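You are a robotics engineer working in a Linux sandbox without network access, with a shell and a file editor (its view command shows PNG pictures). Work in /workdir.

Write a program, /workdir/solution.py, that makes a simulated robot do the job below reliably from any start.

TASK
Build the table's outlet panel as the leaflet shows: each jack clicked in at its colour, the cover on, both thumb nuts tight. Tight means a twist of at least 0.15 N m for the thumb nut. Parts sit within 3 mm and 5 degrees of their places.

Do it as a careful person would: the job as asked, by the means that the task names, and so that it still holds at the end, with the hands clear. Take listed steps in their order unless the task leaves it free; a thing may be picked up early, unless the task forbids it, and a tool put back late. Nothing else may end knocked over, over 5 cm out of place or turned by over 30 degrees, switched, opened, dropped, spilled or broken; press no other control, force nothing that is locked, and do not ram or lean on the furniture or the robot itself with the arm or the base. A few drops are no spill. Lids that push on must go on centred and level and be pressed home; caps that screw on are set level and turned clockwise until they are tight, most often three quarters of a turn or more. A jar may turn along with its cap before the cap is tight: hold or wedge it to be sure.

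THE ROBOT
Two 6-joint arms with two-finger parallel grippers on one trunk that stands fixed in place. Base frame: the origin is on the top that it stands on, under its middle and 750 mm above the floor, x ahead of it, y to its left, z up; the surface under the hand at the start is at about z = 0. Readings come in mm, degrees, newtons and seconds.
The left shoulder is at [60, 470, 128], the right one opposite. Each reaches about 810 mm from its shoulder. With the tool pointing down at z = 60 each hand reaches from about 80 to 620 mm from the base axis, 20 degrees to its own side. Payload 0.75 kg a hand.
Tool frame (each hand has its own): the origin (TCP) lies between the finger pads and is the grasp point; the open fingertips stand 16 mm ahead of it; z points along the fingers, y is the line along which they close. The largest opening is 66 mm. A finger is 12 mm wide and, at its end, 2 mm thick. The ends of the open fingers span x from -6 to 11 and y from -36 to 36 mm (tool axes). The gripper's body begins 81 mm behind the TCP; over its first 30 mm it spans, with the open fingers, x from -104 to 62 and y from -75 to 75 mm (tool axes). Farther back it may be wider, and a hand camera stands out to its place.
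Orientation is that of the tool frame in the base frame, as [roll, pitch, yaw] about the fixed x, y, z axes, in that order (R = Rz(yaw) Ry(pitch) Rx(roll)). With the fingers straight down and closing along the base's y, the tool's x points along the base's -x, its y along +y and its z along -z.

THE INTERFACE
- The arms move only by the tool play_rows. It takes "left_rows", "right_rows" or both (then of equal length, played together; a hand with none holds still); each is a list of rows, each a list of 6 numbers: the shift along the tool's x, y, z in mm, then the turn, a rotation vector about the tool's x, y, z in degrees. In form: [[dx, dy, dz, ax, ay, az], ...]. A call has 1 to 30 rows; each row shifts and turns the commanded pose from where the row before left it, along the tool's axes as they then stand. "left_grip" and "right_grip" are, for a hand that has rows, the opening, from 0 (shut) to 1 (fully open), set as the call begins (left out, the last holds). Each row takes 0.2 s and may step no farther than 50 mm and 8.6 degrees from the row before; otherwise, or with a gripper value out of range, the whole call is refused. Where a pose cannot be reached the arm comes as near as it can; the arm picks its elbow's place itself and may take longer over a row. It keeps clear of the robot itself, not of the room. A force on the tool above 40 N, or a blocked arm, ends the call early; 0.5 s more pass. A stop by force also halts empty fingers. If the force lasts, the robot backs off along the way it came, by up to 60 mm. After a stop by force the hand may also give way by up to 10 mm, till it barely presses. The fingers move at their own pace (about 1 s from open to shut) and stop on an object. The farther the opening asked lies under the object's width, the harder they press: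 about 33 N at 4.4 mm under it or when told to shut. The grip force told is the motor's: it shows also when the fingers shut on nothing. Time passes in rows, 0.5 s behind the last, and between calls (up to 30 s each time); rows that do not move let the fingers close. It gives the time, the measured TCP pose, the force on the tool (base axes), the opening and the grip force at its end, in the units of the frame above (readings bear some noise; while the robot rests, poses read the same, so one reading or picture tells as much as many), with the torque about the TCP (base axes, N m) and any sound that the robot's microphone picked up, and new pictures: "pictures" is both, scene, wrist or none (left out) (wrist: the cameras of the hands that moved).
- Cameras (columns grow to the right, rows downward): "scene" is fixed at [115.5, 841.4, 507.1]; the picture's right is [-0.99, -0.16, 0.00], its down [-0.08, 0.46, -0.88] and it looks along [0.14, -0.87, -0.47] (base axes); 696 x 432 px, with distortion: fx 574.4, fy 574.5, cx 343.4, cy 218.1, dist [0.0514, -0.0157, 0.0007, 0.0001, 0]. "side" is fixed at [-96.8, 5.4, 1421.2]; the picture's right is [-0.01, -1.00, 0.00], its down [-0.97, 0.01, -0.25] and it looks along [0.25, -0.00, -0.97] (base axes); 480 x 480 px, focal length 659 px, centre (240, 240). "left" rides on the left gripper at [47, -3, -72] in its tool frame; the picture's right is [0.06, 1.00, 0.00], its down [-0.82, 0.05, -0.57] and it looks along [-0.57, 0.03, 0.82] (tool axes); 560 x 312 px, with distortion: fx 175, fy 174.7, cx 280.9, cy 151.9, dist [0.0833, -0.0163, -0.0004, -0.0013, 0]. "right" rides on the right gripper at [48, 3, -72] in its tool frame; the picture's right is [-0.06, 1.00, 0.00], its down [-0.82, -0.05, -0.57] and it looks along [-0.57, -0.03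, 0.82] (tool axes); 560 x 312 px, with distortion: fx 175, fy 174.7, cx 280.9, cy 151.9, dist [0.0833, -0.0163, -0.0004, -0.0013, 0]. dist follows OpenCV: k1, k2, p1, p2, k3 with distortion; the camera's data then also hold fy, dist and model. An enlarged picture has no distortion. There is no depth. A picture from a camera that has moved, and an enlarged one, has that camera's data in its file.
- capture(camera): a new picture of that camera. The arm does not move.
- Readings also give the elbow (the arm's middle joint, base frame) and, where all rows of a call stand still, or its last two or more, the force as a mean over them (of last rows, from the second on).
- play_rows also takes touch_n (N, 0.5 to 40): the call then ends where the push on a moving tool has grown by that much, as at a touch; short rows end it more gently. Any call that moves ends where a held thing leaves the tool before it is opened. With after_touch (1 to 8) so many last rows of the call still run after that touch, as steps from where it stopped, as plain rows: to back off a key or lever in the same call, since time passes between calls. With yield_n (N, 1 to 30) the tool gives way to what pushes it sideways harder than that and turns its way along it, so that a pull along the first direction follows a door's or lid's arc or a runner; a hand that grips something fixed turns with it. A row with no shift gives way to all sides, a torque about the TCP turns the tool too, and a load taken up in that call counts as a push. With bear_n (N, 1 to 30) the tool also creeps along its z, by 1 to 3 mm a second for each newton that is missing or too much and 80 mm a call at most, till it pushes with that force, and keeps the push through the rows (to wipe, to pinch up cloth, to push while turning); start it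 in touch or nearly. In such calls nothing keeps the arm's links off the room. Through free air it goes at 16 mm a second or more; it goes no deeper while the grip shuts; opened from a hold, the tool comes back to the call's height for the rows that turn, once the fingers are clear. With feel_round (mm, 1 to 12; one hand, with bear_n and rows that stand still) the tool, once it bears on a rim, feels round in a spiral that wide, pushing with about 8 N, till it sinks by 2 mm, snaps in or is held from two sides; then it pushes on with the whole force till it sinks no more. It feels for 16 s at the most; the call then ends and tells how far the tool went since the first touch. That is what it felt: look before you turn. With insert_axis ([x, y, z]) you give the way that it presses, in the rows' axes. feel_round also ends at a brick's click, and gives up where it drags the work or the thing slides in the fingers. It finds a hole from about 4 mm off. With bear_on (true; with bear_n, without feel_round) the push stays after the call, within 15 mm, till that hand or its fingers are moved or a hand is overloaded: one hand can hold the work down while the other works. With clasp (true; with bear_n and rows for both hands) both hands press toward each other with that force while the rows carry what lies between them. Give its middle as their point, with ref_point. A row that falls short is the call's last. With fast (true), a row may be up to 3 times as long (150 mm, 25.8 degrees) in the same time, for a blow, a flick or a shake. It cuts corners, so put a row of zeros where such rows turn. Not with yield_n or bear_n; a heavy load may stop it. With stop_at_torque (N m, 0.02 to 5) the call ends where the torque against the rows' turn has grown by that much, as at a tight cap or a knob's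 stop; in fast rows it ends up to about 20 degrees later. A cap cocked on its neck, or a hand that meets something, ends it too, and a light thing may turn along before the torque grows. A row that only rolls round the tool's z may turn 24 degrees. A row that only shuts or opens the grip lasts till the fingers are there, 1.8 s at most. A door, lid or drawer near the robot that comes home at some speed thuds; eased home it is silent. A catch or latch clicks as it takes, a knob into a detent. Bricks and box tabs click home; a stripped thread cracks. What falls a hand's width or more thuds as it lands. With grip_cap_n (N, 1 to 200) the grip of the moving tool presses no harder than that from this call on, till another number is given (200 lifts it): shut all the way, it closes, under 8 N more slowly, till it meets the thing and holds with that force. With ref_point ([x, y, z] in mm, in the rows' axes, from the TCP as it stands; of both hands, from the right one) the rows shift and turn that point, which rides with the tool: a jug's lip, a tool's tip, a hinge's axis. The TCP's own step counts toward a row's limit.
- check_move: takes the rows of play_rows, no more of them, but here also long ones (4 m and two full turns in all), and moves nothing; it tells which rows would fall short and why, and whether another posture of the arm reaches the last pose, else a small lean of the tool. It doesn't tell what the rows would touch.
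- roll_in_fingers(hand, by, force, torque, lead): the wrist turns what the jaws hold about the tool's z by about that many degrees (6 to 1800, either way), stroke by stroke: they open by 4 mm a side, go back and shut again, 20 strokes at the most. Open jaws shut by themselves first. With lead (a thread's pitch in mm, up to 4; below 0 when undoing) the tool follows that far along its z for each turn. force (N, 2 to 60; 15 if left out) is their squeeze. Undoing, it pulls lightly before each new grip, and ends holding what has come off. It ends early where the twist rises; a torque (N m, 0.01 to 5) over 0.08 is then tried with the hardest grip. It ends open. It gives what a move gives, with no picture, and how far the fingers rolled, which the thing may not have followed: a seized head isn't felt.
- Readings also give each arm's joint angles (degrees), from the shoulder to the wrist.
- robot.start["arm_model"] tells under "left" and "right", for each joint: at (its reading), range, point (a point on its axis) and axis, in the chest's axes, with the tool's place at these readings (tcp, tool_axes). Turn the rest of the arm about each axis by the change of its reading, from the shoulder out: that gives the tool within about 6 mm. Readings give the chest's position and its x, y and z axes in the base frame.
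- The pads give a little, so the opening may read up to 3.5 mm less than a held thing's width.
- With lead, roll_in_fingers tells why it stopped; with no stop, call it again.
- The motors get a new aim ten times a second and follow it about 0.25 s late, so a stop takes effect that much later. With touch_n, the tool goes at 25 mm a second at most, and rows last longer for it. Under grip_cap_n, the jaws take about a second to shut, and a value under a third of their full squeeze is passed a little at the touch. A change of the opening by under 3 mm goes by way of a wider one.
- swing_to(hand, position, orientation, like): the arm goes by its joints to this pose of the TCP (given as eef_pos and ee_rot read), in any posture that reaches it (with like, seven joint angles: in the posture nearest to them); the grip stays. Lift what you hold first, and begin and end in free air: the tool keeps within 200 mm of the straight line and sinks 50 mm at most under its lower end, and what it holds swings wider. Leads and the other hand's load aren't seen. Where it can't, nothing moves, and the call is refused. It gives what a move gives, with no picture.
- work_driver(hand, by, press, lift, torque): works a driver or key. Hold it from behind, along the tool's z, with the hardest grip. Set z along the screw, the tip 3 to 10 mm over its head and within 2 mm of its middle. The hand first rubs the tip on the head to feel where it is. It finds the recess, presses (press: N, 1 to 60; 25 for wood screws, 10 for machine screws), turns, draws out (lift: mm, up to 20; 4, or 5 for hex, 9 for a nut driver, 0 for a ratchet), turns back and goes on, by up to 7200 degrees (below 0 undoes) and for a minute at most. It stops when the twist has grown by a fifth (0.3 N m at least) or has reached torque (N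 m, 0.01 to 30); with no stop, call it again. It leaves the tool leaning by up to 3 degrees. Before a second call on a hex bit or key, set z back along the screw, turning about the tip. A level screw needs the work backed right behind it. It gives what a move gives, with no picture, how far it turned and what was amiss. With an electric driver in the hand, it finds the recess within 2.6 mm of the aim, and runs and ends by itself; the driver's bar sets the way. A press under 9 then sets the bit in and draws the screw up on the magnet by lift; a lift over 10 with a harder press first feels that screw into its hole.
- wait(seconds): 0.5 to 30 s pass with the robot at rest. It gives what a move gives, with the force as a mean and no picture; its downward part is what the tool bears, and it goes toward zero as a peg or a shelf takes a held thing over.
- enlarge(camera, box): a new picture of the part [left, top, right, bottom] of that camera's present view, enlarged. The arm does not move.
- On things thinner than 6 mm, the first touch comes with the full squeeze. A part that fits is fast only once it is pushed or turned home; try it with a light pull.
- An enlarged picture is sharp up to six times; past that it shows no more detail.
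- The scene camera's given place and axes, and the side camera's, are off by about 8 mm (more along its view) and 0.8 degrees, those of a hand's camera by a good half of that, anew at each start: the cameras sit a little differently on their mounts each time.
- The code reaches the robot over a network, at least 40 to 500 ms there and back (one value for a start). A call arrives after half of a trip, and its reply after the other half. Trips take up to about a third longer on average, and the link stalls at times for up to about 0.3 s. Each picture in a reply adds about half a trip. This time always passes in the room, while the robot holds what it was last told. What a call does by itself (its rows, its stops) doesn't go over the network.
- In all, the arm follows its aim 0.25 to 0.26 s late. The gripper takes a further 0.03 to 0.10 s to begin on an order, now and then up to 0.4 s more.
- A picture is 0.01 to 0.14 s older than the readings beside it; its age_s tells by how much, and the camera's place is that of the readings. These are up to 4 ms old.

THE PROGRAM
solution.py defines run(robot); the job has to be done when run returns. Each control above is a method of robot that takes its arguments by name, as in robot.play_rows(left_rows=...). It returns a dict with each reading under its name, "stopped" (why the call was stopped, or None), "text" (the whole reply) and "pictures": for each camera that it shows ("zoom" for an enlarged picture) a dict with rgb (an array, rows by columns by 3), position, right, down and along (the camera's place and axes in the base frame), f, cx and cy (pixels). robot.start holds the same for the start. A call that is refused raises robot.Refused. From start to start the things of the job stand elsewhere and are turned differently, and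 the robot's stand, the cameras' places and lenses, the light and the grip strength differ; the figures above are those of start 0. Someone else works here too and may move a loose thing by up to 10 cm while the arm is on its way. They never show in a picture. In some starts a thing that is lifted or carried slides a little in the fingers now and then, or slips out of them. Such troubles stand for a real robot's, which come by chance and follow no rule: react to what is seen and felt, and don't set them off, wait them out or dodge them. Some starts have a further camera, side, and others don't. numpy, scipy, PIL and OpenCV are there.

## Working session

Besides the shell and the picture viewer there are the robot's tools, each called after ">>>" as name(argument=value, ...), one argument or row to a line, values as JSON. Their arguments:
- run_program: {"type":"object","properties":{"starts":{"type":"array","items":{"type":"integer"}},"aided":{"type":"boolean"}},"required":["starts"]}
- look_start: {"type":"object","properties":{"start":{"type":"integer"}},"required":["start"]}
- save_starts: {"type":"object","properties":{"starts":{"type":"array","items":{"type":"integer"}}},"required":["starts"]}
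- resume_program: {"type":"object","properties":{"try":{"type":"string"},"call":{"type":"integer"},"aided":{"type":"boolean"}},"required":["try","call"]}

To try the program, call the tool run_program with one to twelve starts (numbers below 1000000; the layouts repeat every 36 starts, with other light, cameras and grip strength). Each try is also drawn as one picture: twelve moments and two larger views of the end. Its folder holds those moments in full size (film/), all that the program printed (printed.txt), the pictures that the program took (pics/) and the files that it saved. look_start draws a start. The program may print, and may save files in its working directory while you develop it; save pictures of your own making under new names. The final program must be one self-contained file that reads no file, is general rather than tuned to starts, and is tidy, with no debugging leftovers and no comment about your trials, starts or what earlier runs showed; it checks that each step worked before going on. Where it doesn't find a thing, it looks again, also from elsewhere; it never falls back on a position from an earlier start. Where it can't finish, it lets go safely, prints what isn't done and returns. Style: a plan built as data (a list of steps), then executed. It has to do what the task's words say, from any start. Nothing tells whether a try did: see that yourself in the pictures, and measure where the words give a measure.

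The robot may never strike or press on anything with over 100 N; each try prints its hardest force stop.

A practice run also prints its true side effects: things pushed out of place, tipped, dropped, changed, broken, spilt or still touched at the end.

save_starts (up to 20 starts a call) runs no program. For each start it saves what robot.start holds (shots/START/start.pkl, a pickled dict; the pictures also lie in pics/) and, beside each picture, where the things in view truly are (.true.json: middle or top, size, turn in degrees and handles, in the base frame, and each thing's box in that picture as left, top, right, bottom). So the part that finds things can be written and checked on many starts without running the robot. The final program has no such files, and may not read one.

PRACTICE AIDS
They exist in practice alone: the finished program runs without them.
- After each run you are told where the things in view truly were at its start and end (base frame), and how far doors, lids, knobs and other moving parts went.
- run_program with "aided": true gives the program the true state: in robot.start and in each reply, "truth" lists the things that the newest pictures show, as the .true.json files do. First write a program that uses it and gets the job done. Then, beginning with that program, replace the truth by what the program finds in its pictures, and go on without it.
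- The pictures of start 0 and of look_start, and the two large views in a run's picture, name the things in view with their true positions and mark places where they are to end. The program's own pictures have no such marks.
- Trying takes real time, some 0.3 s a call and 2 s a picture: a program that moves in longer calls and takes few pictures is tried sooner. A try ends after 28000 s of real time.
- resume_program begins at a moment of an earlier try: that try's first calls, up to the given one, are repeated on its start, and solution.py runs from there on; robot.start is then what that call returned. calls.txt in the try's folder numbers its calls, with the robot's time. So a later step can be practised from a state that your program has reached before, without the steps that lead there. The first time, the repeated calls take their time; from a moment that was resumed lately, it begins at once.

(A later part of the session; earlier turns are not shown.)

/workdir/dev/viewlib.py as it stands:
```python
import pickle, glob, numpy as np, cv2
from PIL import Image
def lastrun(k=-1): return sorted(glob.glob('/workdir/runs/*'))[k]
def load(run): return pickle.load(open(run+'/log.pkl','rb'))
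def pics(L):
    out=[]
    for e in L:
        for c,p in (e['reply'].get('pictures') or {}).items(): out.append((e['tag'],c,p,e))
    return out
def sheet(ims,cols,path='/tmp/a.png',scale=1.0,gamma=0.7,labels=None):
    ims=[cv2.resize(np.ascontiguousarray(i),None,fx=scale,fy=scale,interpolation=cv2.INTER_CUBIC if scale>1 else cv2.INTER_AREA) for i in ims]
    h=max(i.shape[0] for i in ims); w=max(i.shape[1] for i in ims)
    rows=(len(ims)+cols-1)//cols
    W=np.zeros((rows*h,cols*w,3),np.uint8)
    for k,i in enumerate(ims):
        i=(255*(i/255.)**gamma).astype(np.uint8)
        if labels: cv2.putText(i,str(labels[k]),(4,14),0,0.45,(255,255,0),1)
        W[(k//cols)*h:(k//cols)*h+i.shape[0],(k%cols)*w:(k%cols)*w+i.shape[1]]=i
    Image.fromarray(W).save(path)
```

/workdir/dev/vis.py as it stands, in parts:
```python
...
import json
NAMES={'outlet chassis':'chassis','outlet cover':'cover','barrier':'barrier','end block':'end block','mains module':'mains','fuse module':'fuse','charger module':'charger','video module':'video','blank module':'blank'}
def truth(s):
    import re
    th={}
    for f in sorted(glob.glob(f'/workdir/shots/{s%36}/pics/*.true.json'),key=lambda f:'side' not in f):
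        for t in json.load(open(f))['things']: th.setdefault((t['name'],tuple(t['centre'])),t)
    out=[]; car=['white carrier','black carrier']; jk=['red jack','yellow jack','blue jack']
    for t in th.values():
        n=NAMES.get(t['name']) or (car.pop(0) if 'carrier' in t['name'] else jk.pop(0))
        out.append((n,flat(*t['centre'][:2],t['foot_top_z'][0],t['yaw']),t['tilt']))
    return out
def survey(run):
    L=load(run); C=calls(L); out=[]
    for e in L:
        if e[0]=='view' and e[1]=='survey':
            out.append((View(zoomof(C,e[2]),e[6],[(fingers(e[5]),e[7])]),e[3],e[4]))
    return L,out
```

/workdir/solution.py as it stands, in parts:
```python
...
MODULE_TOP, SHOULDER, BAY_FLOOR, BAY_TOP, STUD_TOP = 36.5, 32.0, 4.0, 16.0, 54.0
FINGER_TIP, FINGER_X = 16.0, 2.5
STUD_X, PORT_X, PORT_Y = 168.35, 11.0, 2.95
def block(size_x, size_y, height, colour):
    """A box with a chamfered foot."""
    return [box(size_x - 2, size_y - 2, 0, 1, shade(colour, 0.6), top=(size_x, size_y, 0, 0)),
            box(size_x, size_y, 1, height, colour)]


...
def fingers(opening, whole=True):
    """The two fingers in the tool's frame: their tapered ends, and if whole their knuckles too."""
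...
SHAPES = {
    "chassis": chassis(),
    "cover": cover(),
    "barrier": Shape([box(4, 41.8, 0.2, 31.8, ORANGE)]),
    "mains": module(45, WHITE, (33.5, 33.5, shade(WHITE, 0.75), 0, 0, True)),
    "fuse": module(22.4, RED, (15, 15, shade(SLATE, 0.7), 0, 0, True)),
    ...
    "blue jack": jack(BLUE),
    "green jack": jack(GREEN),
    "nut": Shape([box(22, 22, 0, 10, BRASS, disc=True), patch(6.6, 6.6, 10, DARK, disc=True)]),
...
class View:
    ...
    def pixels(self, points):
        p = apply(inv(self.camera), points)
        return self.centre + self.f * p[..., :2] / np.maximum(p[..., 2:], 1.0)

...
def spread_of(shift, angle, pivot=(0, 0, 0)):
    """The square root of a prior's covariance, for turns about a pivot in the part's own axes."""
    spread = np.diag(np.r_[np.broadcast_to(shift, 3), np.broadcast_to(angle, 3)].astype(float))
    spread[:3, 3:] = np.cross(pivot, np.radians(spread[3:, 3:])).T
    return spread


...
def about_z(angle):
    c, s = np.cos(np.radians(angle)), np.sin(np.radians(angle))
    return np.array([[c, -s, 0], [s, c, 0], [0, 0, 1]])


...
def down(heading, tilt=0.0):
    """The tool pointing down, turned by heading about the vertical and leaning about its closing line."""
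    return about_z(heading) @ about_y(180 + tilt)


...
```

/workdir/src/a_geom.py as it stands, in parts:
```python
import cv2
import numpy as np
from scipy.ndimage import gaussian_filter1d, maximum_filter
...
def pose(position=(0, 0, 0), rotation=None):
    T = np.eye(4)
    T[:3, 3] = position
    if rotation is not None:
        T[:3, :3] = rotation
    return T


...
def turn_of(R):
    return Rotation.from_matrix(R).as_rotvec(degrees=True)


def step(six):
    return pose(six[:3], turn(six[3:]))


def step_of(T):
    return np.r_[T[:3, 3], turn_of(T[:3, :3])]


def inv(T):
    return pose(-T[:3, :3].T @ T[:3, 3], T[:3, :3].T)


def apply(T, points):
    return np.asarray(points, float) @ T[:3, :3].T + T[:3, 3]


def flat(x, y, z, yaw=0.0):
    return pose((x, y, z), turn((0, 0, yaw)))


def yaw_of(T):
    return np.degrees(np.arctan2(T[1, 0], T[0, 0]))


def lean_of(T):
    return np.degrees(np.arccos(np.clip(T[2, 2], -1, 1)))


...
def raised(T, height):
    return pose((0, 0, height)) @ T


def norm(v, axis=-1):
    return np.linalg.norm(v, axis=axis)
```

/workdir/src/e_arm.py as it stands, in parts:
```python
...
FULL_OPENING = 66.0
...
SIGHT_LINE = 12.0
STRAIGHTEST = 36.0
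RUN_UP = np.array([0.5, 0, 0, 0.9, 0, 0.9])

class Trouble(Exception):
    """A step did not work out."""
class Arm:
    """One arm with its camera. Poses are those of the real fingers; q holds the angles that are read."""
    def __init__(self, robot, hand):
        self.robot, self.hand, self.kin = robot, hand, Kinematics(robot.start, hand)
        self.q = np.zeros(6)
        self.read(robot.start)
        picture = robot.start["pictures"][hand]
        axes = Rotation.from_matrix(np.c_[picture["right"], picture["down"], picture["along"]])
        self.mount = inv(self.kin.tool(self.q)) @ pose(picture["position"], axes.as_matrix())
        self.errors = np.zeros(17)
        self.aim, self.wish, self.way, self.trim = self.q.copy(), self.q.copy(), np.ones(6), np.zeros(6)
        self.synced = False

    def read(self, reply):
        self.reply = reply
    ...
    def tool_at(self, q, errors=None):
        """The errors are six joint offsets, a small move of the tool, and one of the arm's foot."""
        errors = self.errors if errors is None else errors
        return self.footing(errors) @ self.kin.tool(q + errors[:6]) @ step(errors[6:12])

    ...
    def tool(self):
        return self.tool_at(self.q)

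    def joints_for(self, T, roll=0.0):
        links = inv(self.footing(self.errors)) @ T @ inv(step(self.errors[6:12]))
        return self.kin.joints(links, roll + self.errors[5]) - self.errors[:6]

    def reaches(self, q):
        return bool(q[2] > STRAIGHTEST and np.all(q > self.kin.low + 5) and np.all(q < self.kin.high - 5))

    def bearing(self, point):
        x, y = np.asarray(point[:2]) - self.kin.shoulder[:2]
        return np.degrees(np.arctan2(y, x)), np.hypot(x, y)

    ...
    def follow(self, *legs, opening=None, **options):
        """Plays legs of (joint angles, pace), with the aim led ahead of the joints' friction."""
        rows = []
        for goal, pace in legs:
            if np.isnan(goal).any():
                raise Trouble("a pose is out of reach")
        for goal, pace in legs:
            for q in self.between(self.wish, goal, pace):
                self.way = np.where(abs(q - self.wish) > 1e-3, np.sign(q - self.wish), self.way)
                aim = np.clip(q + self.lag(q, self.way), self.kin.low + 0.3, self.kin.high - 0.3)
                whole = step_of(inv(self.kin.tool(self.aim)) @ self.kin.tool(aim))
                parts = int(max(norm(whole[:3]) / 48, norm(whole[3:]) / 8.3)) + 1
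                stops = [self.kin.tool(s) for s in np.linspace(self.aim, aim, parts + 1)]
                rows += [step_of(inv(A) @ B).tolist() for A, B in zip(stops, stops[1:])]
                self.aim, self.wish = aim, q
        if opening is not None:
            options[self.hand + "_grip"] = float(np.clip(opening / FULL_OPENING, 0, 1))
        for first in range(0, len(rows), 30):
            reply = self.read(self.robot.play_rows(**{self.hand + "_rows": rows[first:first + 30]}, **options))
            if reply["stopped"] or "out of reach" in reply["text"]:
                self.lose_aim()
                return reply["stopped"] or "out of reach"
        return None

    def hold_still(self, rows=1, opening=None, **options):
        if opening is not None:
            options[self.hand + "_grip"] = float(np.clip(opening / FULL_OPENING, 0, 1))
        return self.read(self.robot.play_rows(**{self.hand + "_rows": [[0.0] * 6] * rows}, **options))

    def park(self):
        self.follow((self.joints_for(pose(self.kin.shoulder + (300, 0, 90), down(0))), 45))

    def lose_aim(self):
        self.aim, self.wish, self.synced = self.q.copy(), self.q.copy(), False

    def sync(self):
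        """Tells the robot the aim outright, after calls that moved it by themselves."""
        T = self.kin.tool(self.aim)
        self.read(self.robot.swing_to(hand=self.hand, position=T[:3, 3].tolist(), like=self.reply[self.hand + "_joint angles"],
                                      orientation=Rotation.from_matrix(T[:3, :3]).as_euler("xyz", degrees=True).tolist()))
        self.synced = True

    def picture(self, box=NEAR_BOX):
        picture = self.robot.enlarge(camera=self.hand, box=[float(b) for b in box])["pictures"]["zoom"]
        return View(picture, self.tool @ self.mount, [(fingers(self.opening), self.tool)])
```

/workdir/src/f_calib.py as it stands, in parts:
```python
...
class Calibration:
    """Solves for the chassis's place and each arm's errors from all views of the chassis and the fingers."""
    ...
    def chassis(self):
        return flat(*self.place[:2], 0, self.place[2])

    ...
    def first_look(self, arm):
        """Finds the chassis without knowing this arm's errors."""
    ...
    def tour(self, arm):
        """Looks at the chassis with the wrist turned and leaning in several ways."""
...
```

View /tmp/a.png

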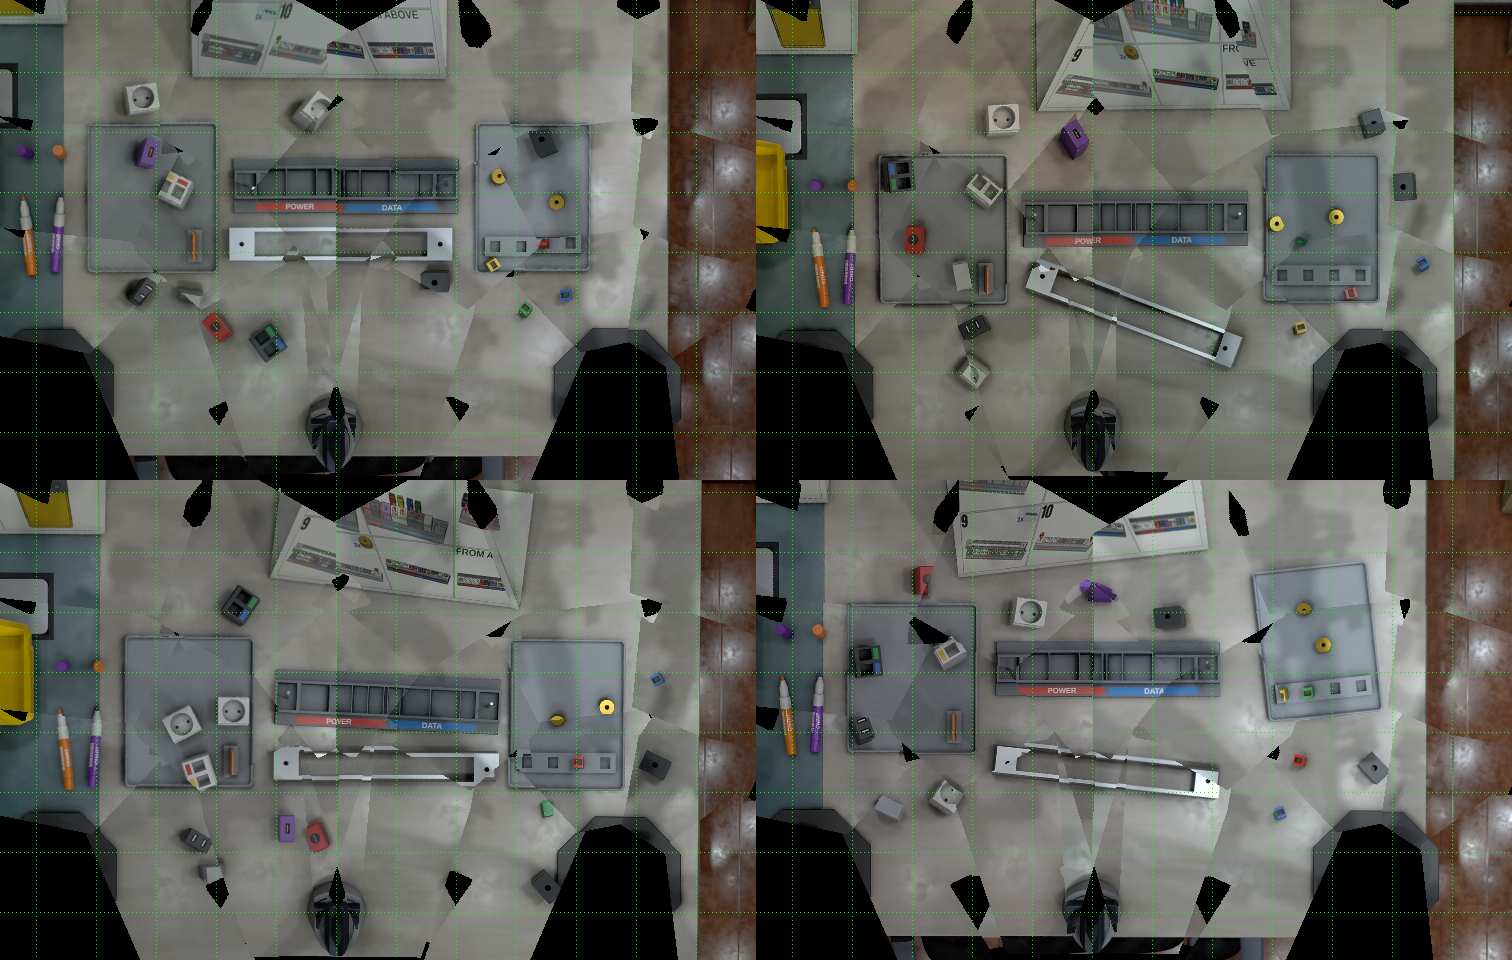

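```bash
cd /workdir
cat > src/h_plan.py <<'E'
# ---------------------------------------------------------------- choosing grasps

# tip: how high the fingertips hold the part for fitting it; across: the axes along which they may close then;
# turns: the turns under which it is the same; entry: how far above its seat it may first touch;
# clear: how far above its seat it is clear of its neighbours.
Kind = namedtuple("Kind", "tip across turns entry clear")
MODULE = Kind(17, (1,), (0, 180), 12, 40)
JACK = Kind(18, (1, 0), (0, 180), 22, 26)
KINDS = dict.fromkeys(("mains", "fuse", "charger", "video", "blank"), MODULE) | {
    "white carrier": MODULE._replace(turns=(0,)), "black carrier": MODULE._replace(turns=(0,)),
    "barrier": Kind(17, (0, 1), (0, 180), 12, 16), "end block": Kind(16, (1,), (0, 180), 50, 54),
    "red jack": JACK, "yellow jack": JACK, "blue jack": JACK, "green jack": JACK,
    "cover": Kind(8, (1,), (0, 180), 20, 42), "nut": Kind(3, (0, 1), tuple(range(0, 360, 30)), 14, 18)}

TRAVEL_HEIGHT = 75.0
Grasp = namedtuple("Grasp", "arm hold width opening roll cost")


class Thing:
    def __init__(self, name, T, score=0.0):
        self.name, self.T, self.score, self.fitted = name, T, score, False
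        self.shape, self.kind = SHAPES[name], KINDS.get(name)

    @property
    def middle(self):
        return apply(self.T, (0, 0, self.shape.size[2] / 2))

    @property
    def upright(self):
        return lean_of(self.T) < 30


def corners_of(shape, T):
    return apply(T, shape.corners.reshape(-1, 3))


def hand_points(opening):
    """Points on the fingers, open this far, and on the gripper's body."""
    points = [(FINGER_X + x * (5.5 + 0.235 * back), side * (opening / 2 + out * (1.5 + 0.36 * back)), FINGER_TIP - back)
              for back in (0, 5, 10, 16, 22, 30, 40, 55, 70) for x in (-1, -0.3, 0.3, 1) for side in (-1, 1) for out in (0, 1)]
    points += [(x, y, z) for x in np.linspace(-104, 62, 9) for y in np.linspace(-75, 75, 7) for z in (-81, -111)]
    return np.array(points + [(x, y, -68) for x in (35, 50, 66) for y in (-22, 0, 22)])


class Room:
    """What stands on the table, as boxes, to keep the hands clear of."""

    def __init__(self, things, chassis, arms):
        boxes = [(thing.T, thing.shape.lo.min(0), thing.shape.hi.max(0)) for thing in things]
        boxes += [(chassis, (-187, -25.5, 0), (187, 25.5, BAY_TOP)), (chassis, (-187, -46, 0), (187, 46, BAY_FLOOR))]
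        boxes += [(chassis, (x - 3, -3, 0), (x + 3, 3, STUD_TOP)) for x in (-STUD_X, STUD_X)]
        boxes += [(np.eye(4), (-45, -45, 0), (45, 45, 600)), (np.eye(4), (-58, -58, 0), (58, 58, 60))]
        self.back = np.array([inv(b[0]) for b in boxes])
        self.lo, self.hi = (np.array([b[i] for b in boxes], float) for i in (1, 2))
        self.shoulders = [arm.kin.shoulder[:2] for arm in arms]
        self.leaflet = chassis[0, 3] + 165

    def gap(self, points):
        local = np.einsum("bij,pj->bpi", self.back[:, :3, :3], points) + self.back[:, None, :3, 3]
        beyond = np.maximum(self.lo[:, None] - local, local - self.hi[:, None])
        gaps = [(norm(np.maximum(beyond, 0)) + np.minimum(beyond.max(2), 0)).min(), 2 * points[:, 2].min() + 2]
        for at in self.shoulders:
            out = norm(points[:, :2] - at)
            gaps += [np.maximum(out - 98, points[:, 2] - 20).min(), (out - 55).min()]
        return min(gaps)

    def cost(self, tool, opening):
        """Grows as the hand comes near anything; infinite where it would touch."""
        points = hand_points(opening)
        world, body = apply(tool, points), points[:, 2] < -60
        gap = min(self.gap(world[~body]), self.gap(world[body]) - 4)
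        near = world[abs(world[:, 1]) < 260]
        over = np.max(near[:, 0] - 0.4 * near[:, 2] - self.leaflet, initial=0)
        return np.inf if gap < 0.5 else 60 / gap + over / 2


def holding(axis, sign, tilt, tip):
    """The tool's pose in a part's frame, closing along one of its level axes, with the fingertips' middle at tip."""
    R = down((90, 0)[axis] + 90 * (1 - sign), tilt)
    return pose(tip - R @ (FINGER_X, 0, FINGER_TIP), R)


def posture(arm, T, roll=0.0):
    """The cost of working at this tool pose and coming down on it, and the joint angles there."""
    low, high = arm.joints_for(T, roll), arm.joints_for(raised(T, 85), roll)
    if not (arm.reaches(low) and arm.reaches(high) and abs(low[5] - high[5]) < 90 and low[4] > 20):
        return np.inf, low
    return max(0, 58 - low[2]) / 2 + max(0, abs(low[5]) - 150) / 2, low


def grasps(arms, thing, T, room, fitting):
    """The ways to take the thing at T, best first: for fitting it, or else for moving or tipping it."""
    size, found = thing.shape.size, []
    if fitting:
        frame, axes, tilts = np.eye(4), thing.kind.across, range(-35, 36, 5)
    else:
        up = T[2, :3].round()
        level = np.eye(3)[np.flatnonzero(up == 0)[0]]
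        frame = pose((0, 0, size[2] / 2) - up * size / 2, np.c_[level, np.cross(up, level), up])
        size, axes, tilts = abs(frame[:3, :3].T @ size), (0, 1), (0, 10, -10, 20, -20, 30, -30, 40, -40, 45, -45, 50, -50)
    for axis in axes:
        for sign in (1, -1):
            for tilt in tilts if size[axis] < FULL_OPENING - 10 else ():
                rise = 5 * abs(np.sin(np.radians(tilt)))
                height = thing.kind.tip + rise if fitting or (thing.upright and abs(tilt) < 35) else max(size[2] / 2 - 3, 1.5) + rise
                hold = frame @ holding(axis, sign, tilt, np.array([0, 0, height]))
                if thing.name == "nut":
                    hold = hold @ pose((FINGER_X - 0.5, 0, 0))
                price = {opening: room.cost(T @ hold, opening) + extra
                         for opening, extra in ((size[axis] + 14, 0), (size[axis] + 7, 6))}
                opening = min(price, key=price.get)
                for arm in arms if np.isfinite(price[opening]) else ():
                    cost, q = posture(arm, T @ hold)
                    cost += price[opening] + (abs(tilt) / 3 if thing.name != "nut" else 3 * abs(tilt)) + 3 * axes.index(axis)
                    if np.isfinite(cost):
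                        found.append(Grasp(arm, hold, size[axis], opening, q[5], cost))
    return sorted(found, key=lambda g: g.cost)


def best_route(choices, goals, room, extra=lambda grasp, goal: 0):
    """The cheapest (cost, grasp, goal) that takes a thing to one of the goals."""
    best = (np.inf, None, None)
    for grasp in choices:
        for goal in goals if grasp.cost < best[0] else ():
            cost = grasp.cost + posture(grasp.arm, goal @ grasp.hold)[0] + extra(grasp, goal)
            if cost < best[0]:
                cost += room.cost(goal @ grasp.hold, grasp.width + 6)
                best = (cost, grasp, goal) if cost < best[0] else best
    return best
E
python3 - <<'E'
s=open('/workdir/src/a_geom.py').read()
s=s.replace("import cv2\n","from collections import namedtuple\n\nimport cv2\n",1)
open('/workdir/src/a_geom.py','w').write(s)
s=open('/workdir/src/e_arm.py').read()
a=s.index('    def park(self)'); b=s.index('    def lose_aim')
s=s[:a]+'''    def above(self, q, level):
        """Joint angles with the tool at least this high, drawn in toward the shoulder where it must be."""
        T = self.tool_at(q)
        if T[2, 3] >= level:
            return q
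        inward = -about_z(self.bearing(T[:3, 3])[0])[:, 0]
        for pull in range(0, 100, 10):
            high = self.joints_for(pose((0, 0, level - T[2, 3]) + pull * inward) @ T, q[5])
            if high[2] > STRAIGHTEST - 6:
                break
        return high

    def travel(self, q, level=TRAVEL_HEIGHT + FINGER_TIP + 10, opening=None):
        """Up, across and down."""
        legs = [(self.above(self.wish, level), 30), (self.above(q, level), 45), (q, 30)]
        if not self.synced or self.rows_played > 60:
            self.must(self.follow(legs.pop(0)))
            self.sync()
        self.must(self.follow(*legs, opening=opening))

    def settle_on(self, T, run=28, pace=8, opening=None):
        """Comes straight down on T with every joint arriving as it did the time before, and learns from the miss."""
        goal, top, start = (self.joints_for(raised(T, rise), self.wish[5]) for rise in (0, run, run + 12))
        now = self.tool_at(self.wish)
        rise = self.joints_for(raised(now, max(0, T[2, 3] + run - now[2, 3])), self.wish[5])
        self.must(self.follow((rise, 15), (start - RUN_UP, 20), (top, 5), (goal, pace), opening=opening))
        miss = goal - self.q
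        self.trim += (1.0 if self.fresh else 0.6) * np.clip(miss, -1.5, 1.5)
        self.fresh = False

    def move(self, T, pace=8, **options):
        return self.follow((self.joints_for(T, self.wish[5]), pace), **options)

    def must(self, stopped):
        if stopped:
            raise Trouble(f"the {self.hand} arm was stopped: {stopped}")

    def park(self):
        self.travel(self.joints_for(pose(self.kin.shoulder + (280, 0, 60), down(0))), opening=FULL_OPENING)

'''+s[b:]
s=s.replace('''        self.synced = False

    def read''','''        self.synced, self.fresh, self.rows_played = False, True, 0

    def read''')
s=s.replace('''        self.synced = True
''','''        self.synced, self.fresh, self.rows_played, self.trim = True, True, 0, np.zeros(6)
''')
s=s.replace('''        for first in range(0, len(rows), 30):''','''        self.rows_played += len(rows)
        for first in range(0, len(rows), 30):''')
s=s.replace("STRAIGHTEST = 36.0\n","STRAIGHTEST = 34.0\nTRAVEL_HEIGHT = 75.0\n")
open('/workdir/src/e_arm.py','w').write(s)
s=open('/workdir/src/h_plan.py').read().replace("TRAVEL_HEIGHT = 75.0\n","")
open('/workdir/src/h_plan.py','w').write(s)
E
cat > src/i_work.py <<'E'
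# ---------------------------------------------------------------- handling the parts

def in_part(spread, hold):
    """A spread given in the tool's axes, about the fingertips, as one in the held part's axes."""
    R, tip = hold[:3, :3], apply(hold, (FINGER_X, 0, FINGER_TIP - 4))
    turns = R * spread[3:]
    return np.block([[R * spread[:3], np.cross(tip, np.radians(turns).T).T], [np.zeros((3, 3)), turns]])


class Bench:
    def __init__(self, robot):
        self.robot = robot
        self.arms = [Arm(robot, hand) for hand in ("left", "right")]
        self.calibration = Calibration(self.arms)
        self.things, self.chassis, self.busy = [], None, None

    def use(self, arm):
        """Sends the other arm out of the way."""
        if self.busy is not arm:
            self.arms[arm is self.arms[0]].park()
        self.busy = arm

    def room(self, without=None):
        return Room([t for t in self.things if t is not without], self.chassis.T, self.arms)

    def around(self, view, *without):
        """The things that may hide others in this view."""
        near = [t for t in self.things + [self.chassis] if t not in without]
        return [(t.shape, t.T) for t in near if t.shape.size[0] > 100 or
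                np.all(abs(view.pixels(t.middle) - view.centre) < view.centre + 100)]

    def relocate(self, view, thing, shift=3.0, angle=2.0):
        """Corrects a resting thing's pose from a view; tells whether the view showed it there."""
        up = abs(thing.T[2, :3])
        spread = spread_of(shift + (2.5 - shift) * up, 0.6 + (angle - 0.6) * up, (0, 0, thing.shape.size[2] / 2))
        T, found, _ = fit(view, thing.shape, thing.T, spread, self.around(view, thing), searches=3)
        if found > 0.45:
            thing.T = T
        return found > 0.45

    def pick(self, thing, grasp):
        arm, top = grasp.arm, corners_of(thing.shape, thing.T)[:, 2].max()
        self.use(arm)
        over = top + 6 - apply(thing.T @ grasp.hold, (FINGER_X, 0, FINGER_TIP))[2]
        arm.travel(arm.joints_for(raised(thing.T @ grasp.hold, over + 45)), opening=min(grasp.opening + 20, FULL_OPENING))
        if not self.relocate(arm.picture(), thing, 5, 3):
            raise Trouble(f"the {thing.name} is not where it was")
        for attempt in range(4):
            arm.settle_on(raised(thing.T @ grasp.hold, over + 2), 20, opening=grasp.opening)
            if not self.relocate(arm.picture(), thing, 1.5, 1):
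                raise Trouble(f"the {thing.name} is not where it was")
            miss = inv(raised(thing.T @ grasp.hold, over + 2)) @ arm.tool
            if norm(miss[:2, 3]) < 1.5 and norm(turn_of(miss[:3, :3])) < 2:
                break
        arm.must(arm.move(thing.T @ grasp.hold, 5))
        hold = inv(thing.T) @ arm.tool
        arm.hold_still(1, opening=0)
        arm.hold_still(2)
        if abs(arm.opening + 1 - grasp.width) > 3.5:
            raise Trouble(f"the fingers did not close on the {thing.name}")
        slip = step_of(inv(grasp.hold) @ hold) * (1, 0, 1, 0, 1, 0)
        self.hold = grasp.hold @ step(slip)
        arm.must(arm.follow((arm.joints_for(raised(arm.tool, 15), arm.q[5]), 4), (arm.joints_for(raised(arm.tool, 50), arm.q[5]), 15)))

    def carry(self, arm, thing, T):
        depth = self.hold[2, 3] if thing.upright else 30
        arm.travel(arm.joints_for(T @ self.hold), TRAVEL_HEIGHT + depth + 5)

    def feel_hold(self, arm, view, thing):
        """Finds how the thing sits in the fingers."""
        for spread in ((1.2, 0.4, 1.2, 0.6, 1.2, 0.6), (4, 0.6, 4, 1, 8, 1)):
            T, found, _ = fit(view, thing.shape, arm.tool @ inv(self.hold), in_part(np.array(spread), self.hold), searches=2)
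            if found > 0.55:
                self.hold, thing.T = inv(T) @ arm.tool, T
                return
        raise Trouble(f"the {thing.name} is not seen in the fingers")

    def sight(self, arm, thing, base):
        """Measures, in one picture, the held thing and the base that it goes into."""
        view = arm.picture()
        self.feel_hold(arm, view, thing)
        spread = spread_of(1.5, 0.4, apply(inv(self.chassis.T), arm.tool[:3, 3]))
        T, found, _ = fit(view, self.chassis.shape, self.chassis.T, spread, self.around(view, self.chassis))
        if found < 0.4:
            raise Trouble("the chassis is not where it was")
        self.shift_panel(T)
        if base is not self.chassis:
            spread = spread_of((0.6, 0.6, 0.2), (0.2, 0.2, 0.7))
            T, found, _ = fit(view, base.shape, base.T, spread, self.around(view, base), searches=1)
            base.T = T if found > 0.4 else base.T

    def shift_panel(self, T):
        """Takes a new pose of the chassis for all that is fitted to it."""
        change = T @ inv(self.chassis.T)
        for thing in self.things:
            thing.T = change @ thing.T if thing.fitted else thing.T
        self.chassis.T = T

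    def miss(self, arm, goal):
        """How far the held thing's foot is from lying over its goal, and how high it is."""
        off = inv(goal) @ arm.tool @ inv(self.hold)
        return off[:2, 3], off[2, 3], yaw_of(off)

    def lower_into(self, arm, thing, base, seat):
        """Brings the held thing down into its seat, given in the base's frame."""
        kind = thing.kind
        self.shift_panel(self.calibration.chassis)
        self.carry(arm, thing, raised(base.T @ seat, kind.clear + 40))
        arm.settle_on(raised(base.T @ seat @ self.hold, kind.clear + 8), 20)
        self.sight(arm, thing, base)
        for attempt in range(6):
            arm.settle_on(raised(base.T @ seat @ self.hold, kind.entry + 5), max(20, kind.clear - kind.entry))
            self.sight(arm, thing, base)
            off, height, yaw = self.miss(arm, base.T @ seat)
            note("near", thing.name, off, height, yaw)
            if norm(off) > 0.7 + 0.15 * attempt:
                continue
            arm.must(arm.move(raised(base.T @ seat @ self.hold, -2), 3))
            off, height, yaw = self.miss(arm, base.T @ seat)
            note("down", thing.name, off, height, yaw, arm.reply[arm.hand + "_force"])
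            if height < kind.entry - 6:
                return
            self.sight(arm, thing, base)
        raise Trouble(f"the {thing.name} does not go in")

    def let_go(self, arm, thing, width):
        thing.T = arm.tool @ inv(self.hold)
        arm.follow((arm.q, 5))
        arm.hold_still(3, opening=width + 8)
        arm.follow((arm.joints_for(raised(arm.tool, 25), arm.q[5]), 6), (arm.joints_for(raised(arm.tool, 50), arm.q[5]), 15))

    def set_down(self, arm, thing, T, width):
        self.carry(arm, thing, raised(T, 50))
        arm.settle_on(raised(T @ self.hold, 14), 20)
        self.feel_hold(arm, arm.picture(), thing)
        arm.must(arm.move(raised(T @ self.hold, -4), 3))
        self.let_go(arm, thing, width)
        thing.T = T

    def spots(self, thing):
        room = self.room(thing)
        ring = np.array([(r * np.cos(a), r * np.sin(a), 4) for r in (0, 15) for a in np.arange(0, 6, 1.0)])
        spots = []
        for x in range(110, 500, 20):
            for y in range(-140, 141, 20):
                gap = min(room.gap(ring + (x, y, 0) + (0, 0, 12)), room.leaflet - x - 30)
                if gap > 25 and room.gap(ring + (x, y, 0)) > 9:
                    spots.append((max(arm.bearing((x, y))[1] for arm in self.arms) - 2 * min(gap, 34), x, y))
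        return [s[1:] for s in sorted(spots)]

    def route(self, thing, goals):
        room = self.room(thing)
        direct = best_route(grasps(self.arms, thing, thing.T, room, True), goals, room)
        if direct[0] < 45:
            return direct[1:] + (True,)
        best, choices = direct + (True,), grasps(self.arms, thing, thing.T, room, False)
        for x, y in self.spots(thing)[:6]:
            for yaw in range(0, 360, 30):
                stop = flat(x, y, 0, yaw)
                cost, grasp, _ = best_route(choices, [stop], room)
                if cost + 15 < best[0]:
                    cost += 15 + best_route(grasps(self.arms, thing, stop, room, True), goals, room)[0]
                    best = (cost, grasp, stop, False) if cost < best[0] else best
            if np.isfinite(best[0]) and best[0] < 70:
                break
        if best[1] is None:
            raise Trouble(f"there is no way to take the {thing.name}")
        return best[1:]

    def fetch(self, thing, base, seat):
        """Takes the thing up in the way that suits its seat; returns the grasp and the seat as turned."""
        for hop in range(4):
            self.shift_panel(self.calibration.chassis)
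            grasp, goal, last = self.route(thing, [base.T @ seat @ flat(0, 0, 0, a) for a in thing.kind.turns])
            note("route", thing.name, grasp.arm.hand, round(lean_of(grasp.hold) - 180), grasp.width, round(grasp.cost), last, goal[:2, 3])
            self.pick(thing, grasp)
            if last:
                return grasp, inv(base.T) @ goal
            self.set_down(grasp.arm, thing, goal, grasp.width)
        raise Trouble(f"the {thing.name} could not be brought within reach")

    def insert(self, thing, base, seat):
        grasp, seat = self.fetch(thing, base, seat)
        self.lower_into(grasp.arm, thing, base, seat)
        self.let_go(grasp.arm, thing, grasp.width)
        thing.T, thing.fitted = base.T @ seat, True
        view = grasp.arm.picture()
        self.relocate(view, thing, 1.5, 2)
        note("seated", thing.name, step_of(inv(base.T @ seat) @ thing.T))
        thing.T = base.T @ seat
E
cat > dev/logger.py <<'E'
import pickle, time, traceback, json, glob, os
np.set_printoptions(suppress=True,linewidth=200,precision=1)
LOG=[]; NOTES=[]; PX=[None]
class Proxy:
    def __init__(s,r): s.r=r; s.start=r.start; s.Refused=r.Refused; s.n=0; s.t=0; PX[0]=s
    def __getattr__(s,name):
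        f=getattr(s.r,name)
        def g(**k):
            r=f(**k); s.n+=1; s.t=r.get('time_s',s.t)
            LOG.append(('call',s.n,name,k,r))
            snd=[(a,b) for a,b in r.items() if 'sound' in a or 'heard' in a]
            if r.get('stopped') or snd: note('reply',name,r.get('stopped'),snd)
            return r
        return g
def note(*a):
    NOTES.append('%d %.0f '%(PX[0].n,PX[0].t)+' '.join(('%.1f'%x if isinstance(x,float) else str(x)) for x in a)); open('notes.txt','a').write(NOTES[-1]+'\n')
_fit=fit
def fit(view,shape,prior,spread,others=(),searches=2):
    r=_fit(view,shape,prior,spread,others,searches)
    nm=lambda sh:([n for n,s in SHAPES.items() if s is sh]+[None])[0]
    LOG.append(('fit',PX[0].n,nm(shape),view.camera,prior,r,spread,[(nm(s),T) for s,T in others],[(-2*s.corners[0,4:,1].max(),T) for s,T in view.fingers],searches)); return r
def save(): pickle.dump(LOG,open('log.pkl','wb'))
NAMES={'outlet chassis':'chassis','outlet cover':'cover','barrier':'barrier','end block':'end block','mains module':'mains','fuse module':'fuse','charger module':'charger','video module':'video','blank module':'blank'}
def start_no(): return int(os.getcwd().split('start')[-1].split('_')[0])
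def truth(s):
    th={}
    for f in sorted(glob.glob(f'/workdir/shots/{s%36}/pics/*.true.json'),key=lambda f:'side' not in f):
        for t in json.load(open(f))['things']: th.setdefault((t['name'],tuple(t['centre'])),t)
    out=[]; car=['white carrier','black carrier']; jk=['red jack','yellow jack','blue jack']
    for t in th.values():
        n=NAMES.get(t['name']) or (car.pop(0) if 'carrier' in t['name'] else jk.pop(0))
        out.append((n,flat(*t['centre'][:2],t['foot_top_z'][0],t['yaw']),t['tilt']))
    return out
def dump(b,tag):
    st=dict(n=PX[0].n,place=b.calibration.place,arms=[{k:v for k,v in a.__dict__.items() if k not in('robot','kin','reply')} for a in b.arms],things=[(t.name,t.T,t.fitted) for t in b.things],chassis=b.chassis.T,busy=b.arms.index(b.busy) if b.busy else None)
    pickle.dump(st,open('state_%s.pkl'%tag,'wb')); note('state',tag)
def restore(b,path):
    st=pickle.load(open(path,'rb')); b.calibration.place=st['place']
    for a,d in zip(b.arms,st['arms']): a.__dict__.update(d)
    b.things=[]
    for n,T,f in st['things']: b.things.append(Thing(n,T)); b.things[-1].fitted=f
    b.chassis=Thing('chassis',st['chassis']); b.busy=None if st['busy'] is None else b.arms[st['busy']]
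E
cat > dev/e7.py <<'E'
def run(robot):
    robot=Proxy(robot); t0=time.time()
    b=Bench(robot); cal=b.calibration
    try:
        for a in b.arms[::-1]:
            b.use(a); a.sync(); cal.first_look(a); cal.tour(a)
        tr=truth(start_no()); b.chassis=Thing('chassis',cal.chassis); D=cal.chassis@inv(tr[0][1])
        b.things=[Thing(n,pose(cal.chassis[:3,3]-tr[0][1][:3,3])@T) for n,T,_ in tr[1:]]
        dump(b,'cal')
        for i,(n,x) in enumerate([('barrier',0),('mains',-124.4),('mains',-76.9),('fuse',-40.65),('charger',-15.65),('video',15.65),('blank',135.65),('white carrier',51.9),('black carrier',99.4)]):
            t=[t for t in b.things if t.name==n and not t.fitted][0]
            b.insert(t,b.chassis,flat(x,0,4)); dump(b,i)
    except Exception: print(traceback.format_exc()[-600:])
    print('t',robot.t,round(time.time()-t0),round(time.process_time()))
    save()
E
cat > dev/build.sh <<'E'
#!/bin/bash
cd /workdir; python3 - "$@" <<'P'
import glob,sys
parts=[open(f).read().rstrip('\n') for f in sorted(glob.glob('src/[a-z]_*.py'))+['dev/logger.py']+['dev/'+a for a in sys.argv[1:]]]
s='import os\nos.environ["OMP_NUM_THREADS"]=os.environ["OPENBLAS_NUM_THREADS"]="1"\n'+'\n\n\n'.join(parts)+'\n'
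compile(s,'s','exec'); open('solution.py','w').write(s)
P
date
E
chmod +x dev/build.sh; dev/build.sh e7.py
cd dev; cat > t16.py <<'E'
from vis import *
import time
class R: pass
for s in (0,13,9):
    r=R(); r.start=pickle.load(open(f'/workdir/shots/{s}/start.pkl','rb')); b=Bench(r); tr=truth(s)
    b.chassis=Thing('chassis',tr[0][1]); b.things=[Thing(n,T) for n,T,_ in tr[1:]]
    for n,x in [('barrier',0),('mains',-124.4),('mains',-76.9),('fuse',-40.65),('charger',-15.65),('video',15.65),('blank',135.65),('white carrier',51.9),('black carrier',99.4)]:
        t=[t for t in b.things if t.name==n and not t.fitted][0]; t0=time.time()
        for hop in range(3):
            g,goal,last=b.route(t,[b.chassis.T@flat(x,0,4,a) for a in t.kind.turns]); t.T=goal
            print(s,n,g.arm.hand,round(lean_of(g.hold)-180),g.width,g.opening,round(g.cost),last,goal[:2,3],round(time.time()-t0,1))
            if last: break
        t.fitted=True
E
python3 t16.py
```

```text
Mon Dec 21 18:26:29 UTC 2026
0 barrier left -20 4.0 18.0 8 True [400. -20.] 0.7
0 mains left 0 42.0 56.0 2 True [400.  104.4] 0.4
0 mains right -35 42.0 56.0 18 True [400.   56.9] 0.2
0 fuse left 0 42.0 56.0 5 True [400.    20.65] 0.3
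0 charger left -10 42.0 56.0 5 True [400.    -4.35] 0.3
0 video left -20 42.0 56.0 8 True [400.   -35.65] 0.3
0 blank left -10 42.0 56.0 8 False [110.   0.] 5.2
0 blank right -10 42.0 56.0 8 True [ 400.   -155.65] 5.7
0 white carrier left -25 42.0 56.0 11 True [400.  -71.9] 0.4
0 black carrier right -15 42.0 56.0 9 True [ 400.  -119.4] 0.4
13 barrier right -10 41.8 55.8 10 True [ 361. -165.] 0.9
13 mains right -10 42.0 56.0 7 True [350.16 -41.07] 0.4
13 mains left -25 42.0 56.0 13 True [354.3  -88.39] 0.4
13 fuse left -30 42.0 56.0 16 True [ 357.46 -124.5 ] 0.3
13 charger left -10 42.0 56.0 8 False [110.   0.] 4.8
13 charger right -10 42.0 56.0 8 True [ 359.64 -149.41] 5.1
13 video left -10 42.0 56.0 8 False [110.   0.] 5.1
13 video right -10 42.0 56.0 8 True [ 362.36 -180.59] 5.4
13 blank left -10 42.0 56.0 9 False [110.   0.] 5.0
13 blank right -10 42.0 56.0 8 True [ 372.82 -300.13] 5.3
13 white carrier left -10 42.0 56.0 8 False [110.   0.] 4.4
13 white carrier right -10 42.0 56.0 8 True [ 365.52 -216.7 ] 4.7
13 black carrier left -10 42.0 56.0 8 False [110.   0.] 4.4
13 black carrier right -10 42.0 56.0 8 True [ 369.66 -264.02] 4.6
9 barrier left -25 41.8 55.8 15 True [349. -80.] 0.6
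9 mains left 0 42.0 56.0 4 True [353.34  44.32] 0.4
9 mains left -5 42.0 56.0 3 True [351.68  -3.15] 0.3
9 fuse right -35 42.0 56.0 18 True [350.42 -39.37] 0.3
9 charger left -20 42.0 56.0 10 True [349.55 -64.36] 0.4
9 video right -5 42.0 56.0 6 True [348.45 -95.64] 0.3
9 blank left -10 42.0 56.0 8 False [110.   0.] 3.8
9 blank right -10 42.0 56.0 8 True [ 344.27 -215.57] 4.1
9 white carrier left -35 42.0 56.0 13 True [ 347.19 -131.87] 0.3
9 black carrier left -30 42.0 56.0 17 False [110.   0.] 2.5
9 black carrier right -10 42.0 56.0 8 True [ 345.53 -179.34] 2.8
```

>>> run_program(
  starts=[0],
)

```text
start 0: the program ran to its end; ended at 319 s after 209 calls; force stops 0; side effects: outlet video is still touched; outlet video does not stay where it was left; picture: runs/011_start0/film.png
truly, at the start (base frame, mm): outlet chassis middle [400.0, -20.0, 27.0], turned -90.0 degrees; mains module middle [543.0, 322.0, 18.0], turned -81.0 degrees; jack carrier middle [387.0, 261.0, 23.0], turned 64.0 degrees; video module middle [452.0, 313.0, 23.0], turned -106.0 degrees; jack carrier middle [139.0, 112.0, 18.0], turned 36.0 degrees; fuse module middle [163.0, 190.0, 18.0], turned 130.0 degrees; mains module middle [515.0, 40.0, 18.0], turned -129.0 degrees; blank module middle [218.0, 239.0, 18.0], turned -10.0 degrees; charger module middle [222.0, 321.0, 18.0], turned 55.0 degrees; barrier middle [300.0, 230.0, 21.0], turned -90.0 degrees; end block middle [245.0, -172.0, 16.0], turned 2.0 degrees; end block middle [470.0, -350.0, 21.0], turned -68.0 degrees; outlet cover middle [303.0, -12.0, 12.0], turned -90.0 degrees; data jack middle [300.0, -351.0, 18.0], turned -90.0 degrees; data jack middle [272.0, -262.0, 18.0], turned -147.0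 degrees; data jack middle [217.0, -386.0, 13.0], turned 95.0 degrees
truly, at the end (base frame, mm): outlet chassis middle [400.0, -20.0, 27.0], turned -90.0 degrees; mains module middle [400.0, 104.0, 26.0], turned -90.0 degrees; jack carrier middle [387.0, 261.0, 23.0], turned 64.0 degrees; video module middle [402.0, -37.0, 55.0], turned -90.0 degrees; jack carrier middle [139.0, 112.0, 18.0], turned 36.0 degrees; fuse module middle [401.0, 20.0, 26.0], turned -90.0 degrees; mains module middle [400.0, 57.0, 26.0], turned -90.0 degrees; blank module middle [218.0, 239.0, 18.0], turned -10.0 degrees; charger module middle [401.0, -4.0, 26.0], turned 90.0 degrees; barrier middle [400.0, -22.0, 23.0], turned -90.0 degrees; end block middle [245.0, -172.0, 16.0], turned 2.0 degrees; end block middle [470.0, -350.0, 21.0], turned -68.0 degrees; outlet cover middle [303.0, -12.0, 12.0], turned -90.0 degrees; data jack middle [300.0, -351.0, 18.0], turned -90.0 degrees; data jack middle [272.0, -262.0, 18.0], turned -147.0 degrees; data jack middle [217.0, -386.0, 13.0], turned 95.0 degrees
Traceback (most recent call last):
  File "solution.py", line 1151, in run
    b.insert(t,b.chassis,flat(x,0,4)); dump(b,i)
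    ~~~~~~~~^^^^^^^^^^^^^^^^^^^^^^^^^
  File "solution.py", line 1087, in insert
    self.lower_into(grasp.arm, thing, base, seat)
    ~~~~~~~~~~~~~~~^^^^^^^^^^^^^^^^^^^^^^^^^^^^^^
  File "solution.py", line 1027, in lower_into
    raise Trouble(f"the {thing.name} does not go in")
<run_path>.Trouble: the video does not go in

t 319.2 305 38
```

```bash
cd /workdir; cat $(ls -d runs/* | tail -1)/notes.txt
```

```text
58 83 state cal
58 83 route barrier left -25 4.0 10 True [406.7 -15.2]
75 107 near barrier [0.6 7. ] 14.6 -0.7
77 111 near barrier [0.3 1.2] 15.5 0.0
79 114 near barrier [-0.4  0.6] 16.4 0.4
80 116 down barrier [0.1 0.4] -0.5 0.1 [1.5, -3.3, 5.6]
84 120 seated barrier [-0.7 -0.7 -1.8  0.  -0.1  0.3]
84 120 state 0
84 120 route mains left 0 42.0 2 True [406.3 109.2]
99 144 near mains [-0.4  0.5] 16.2 0.0
100 146 down mains [-0.1  0.6] 1.0 -0.2 [3.5, -3.1, 11.0]
104 151 seated mains [-0.4  0.7  0.6  0.1  0.3  0. ]
104 151 state 1
104 151 route mains right -35 42.0 19 True [406.5  61.7]
126 186 near mains [-0.9  0.4] 17.2 -0.2
128 189 near mains [-0.3  0.6] 17.0 0.3
129 191 down mains [-0.7  0.4] 1.1 0.0 [0.7, 1.6, 6.9]
133 196 seated mains [-0.9  0.3 -0.   0.1  0.4 -0.2]
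133 196 state 2
133 196 route fuse left -5 42.0 6 True [406.5  25.4]
149 225 near fuse [ 1.9 -0.7] 16.2 -0.2
151 228 near fuse [-1.7  0.8] 17.6 0.3
153 231 near fuse [-0.9  0.4] 18.1 -0.1
154 234 down fuse [-0.4  0.3] 0.2 -0.2 [1.0, -1.5, 8.8]
158 239 seated fuse [-0.2  0.7 -0.2 -0.   0.1  0.6]
158 239 state 3
158 239 route charger left -10 42.0 5 True [406.6   0.4]
173 262 near charger [-0.4  0.8] 17.5 -0.1
175 265 near charger [-0.2 -1.2] 16.6 0.0
177 269 near charger [ 0.2 -0. ] 17.0 -0.1
178 271 down charger [-0.1 -0.4] 0.5 0.1 [7.6, -8.0, 12.7]
182 276 seated charger [ 0.2 -0.5  0.3 -0.1 -0.2  0. ]
182 276 state 4
182 276 route video left -20 42.0 8 True [406.7 -30.9]
199 302 near video [ 0.8 -0.3] 15.1 -0.1
201 306 near video [1.  1.1] 19.3 -0.1
203 309 near video [ 0.9 -0.7] 16.4 -0.1
205 312 near video [ 1.1 -0.8] 18.0 0.0
207 316 near video [ 1.3 -0.6] 17.9 -0.1
209 319 near video [2.7 2. ] 29.9 0.1
```

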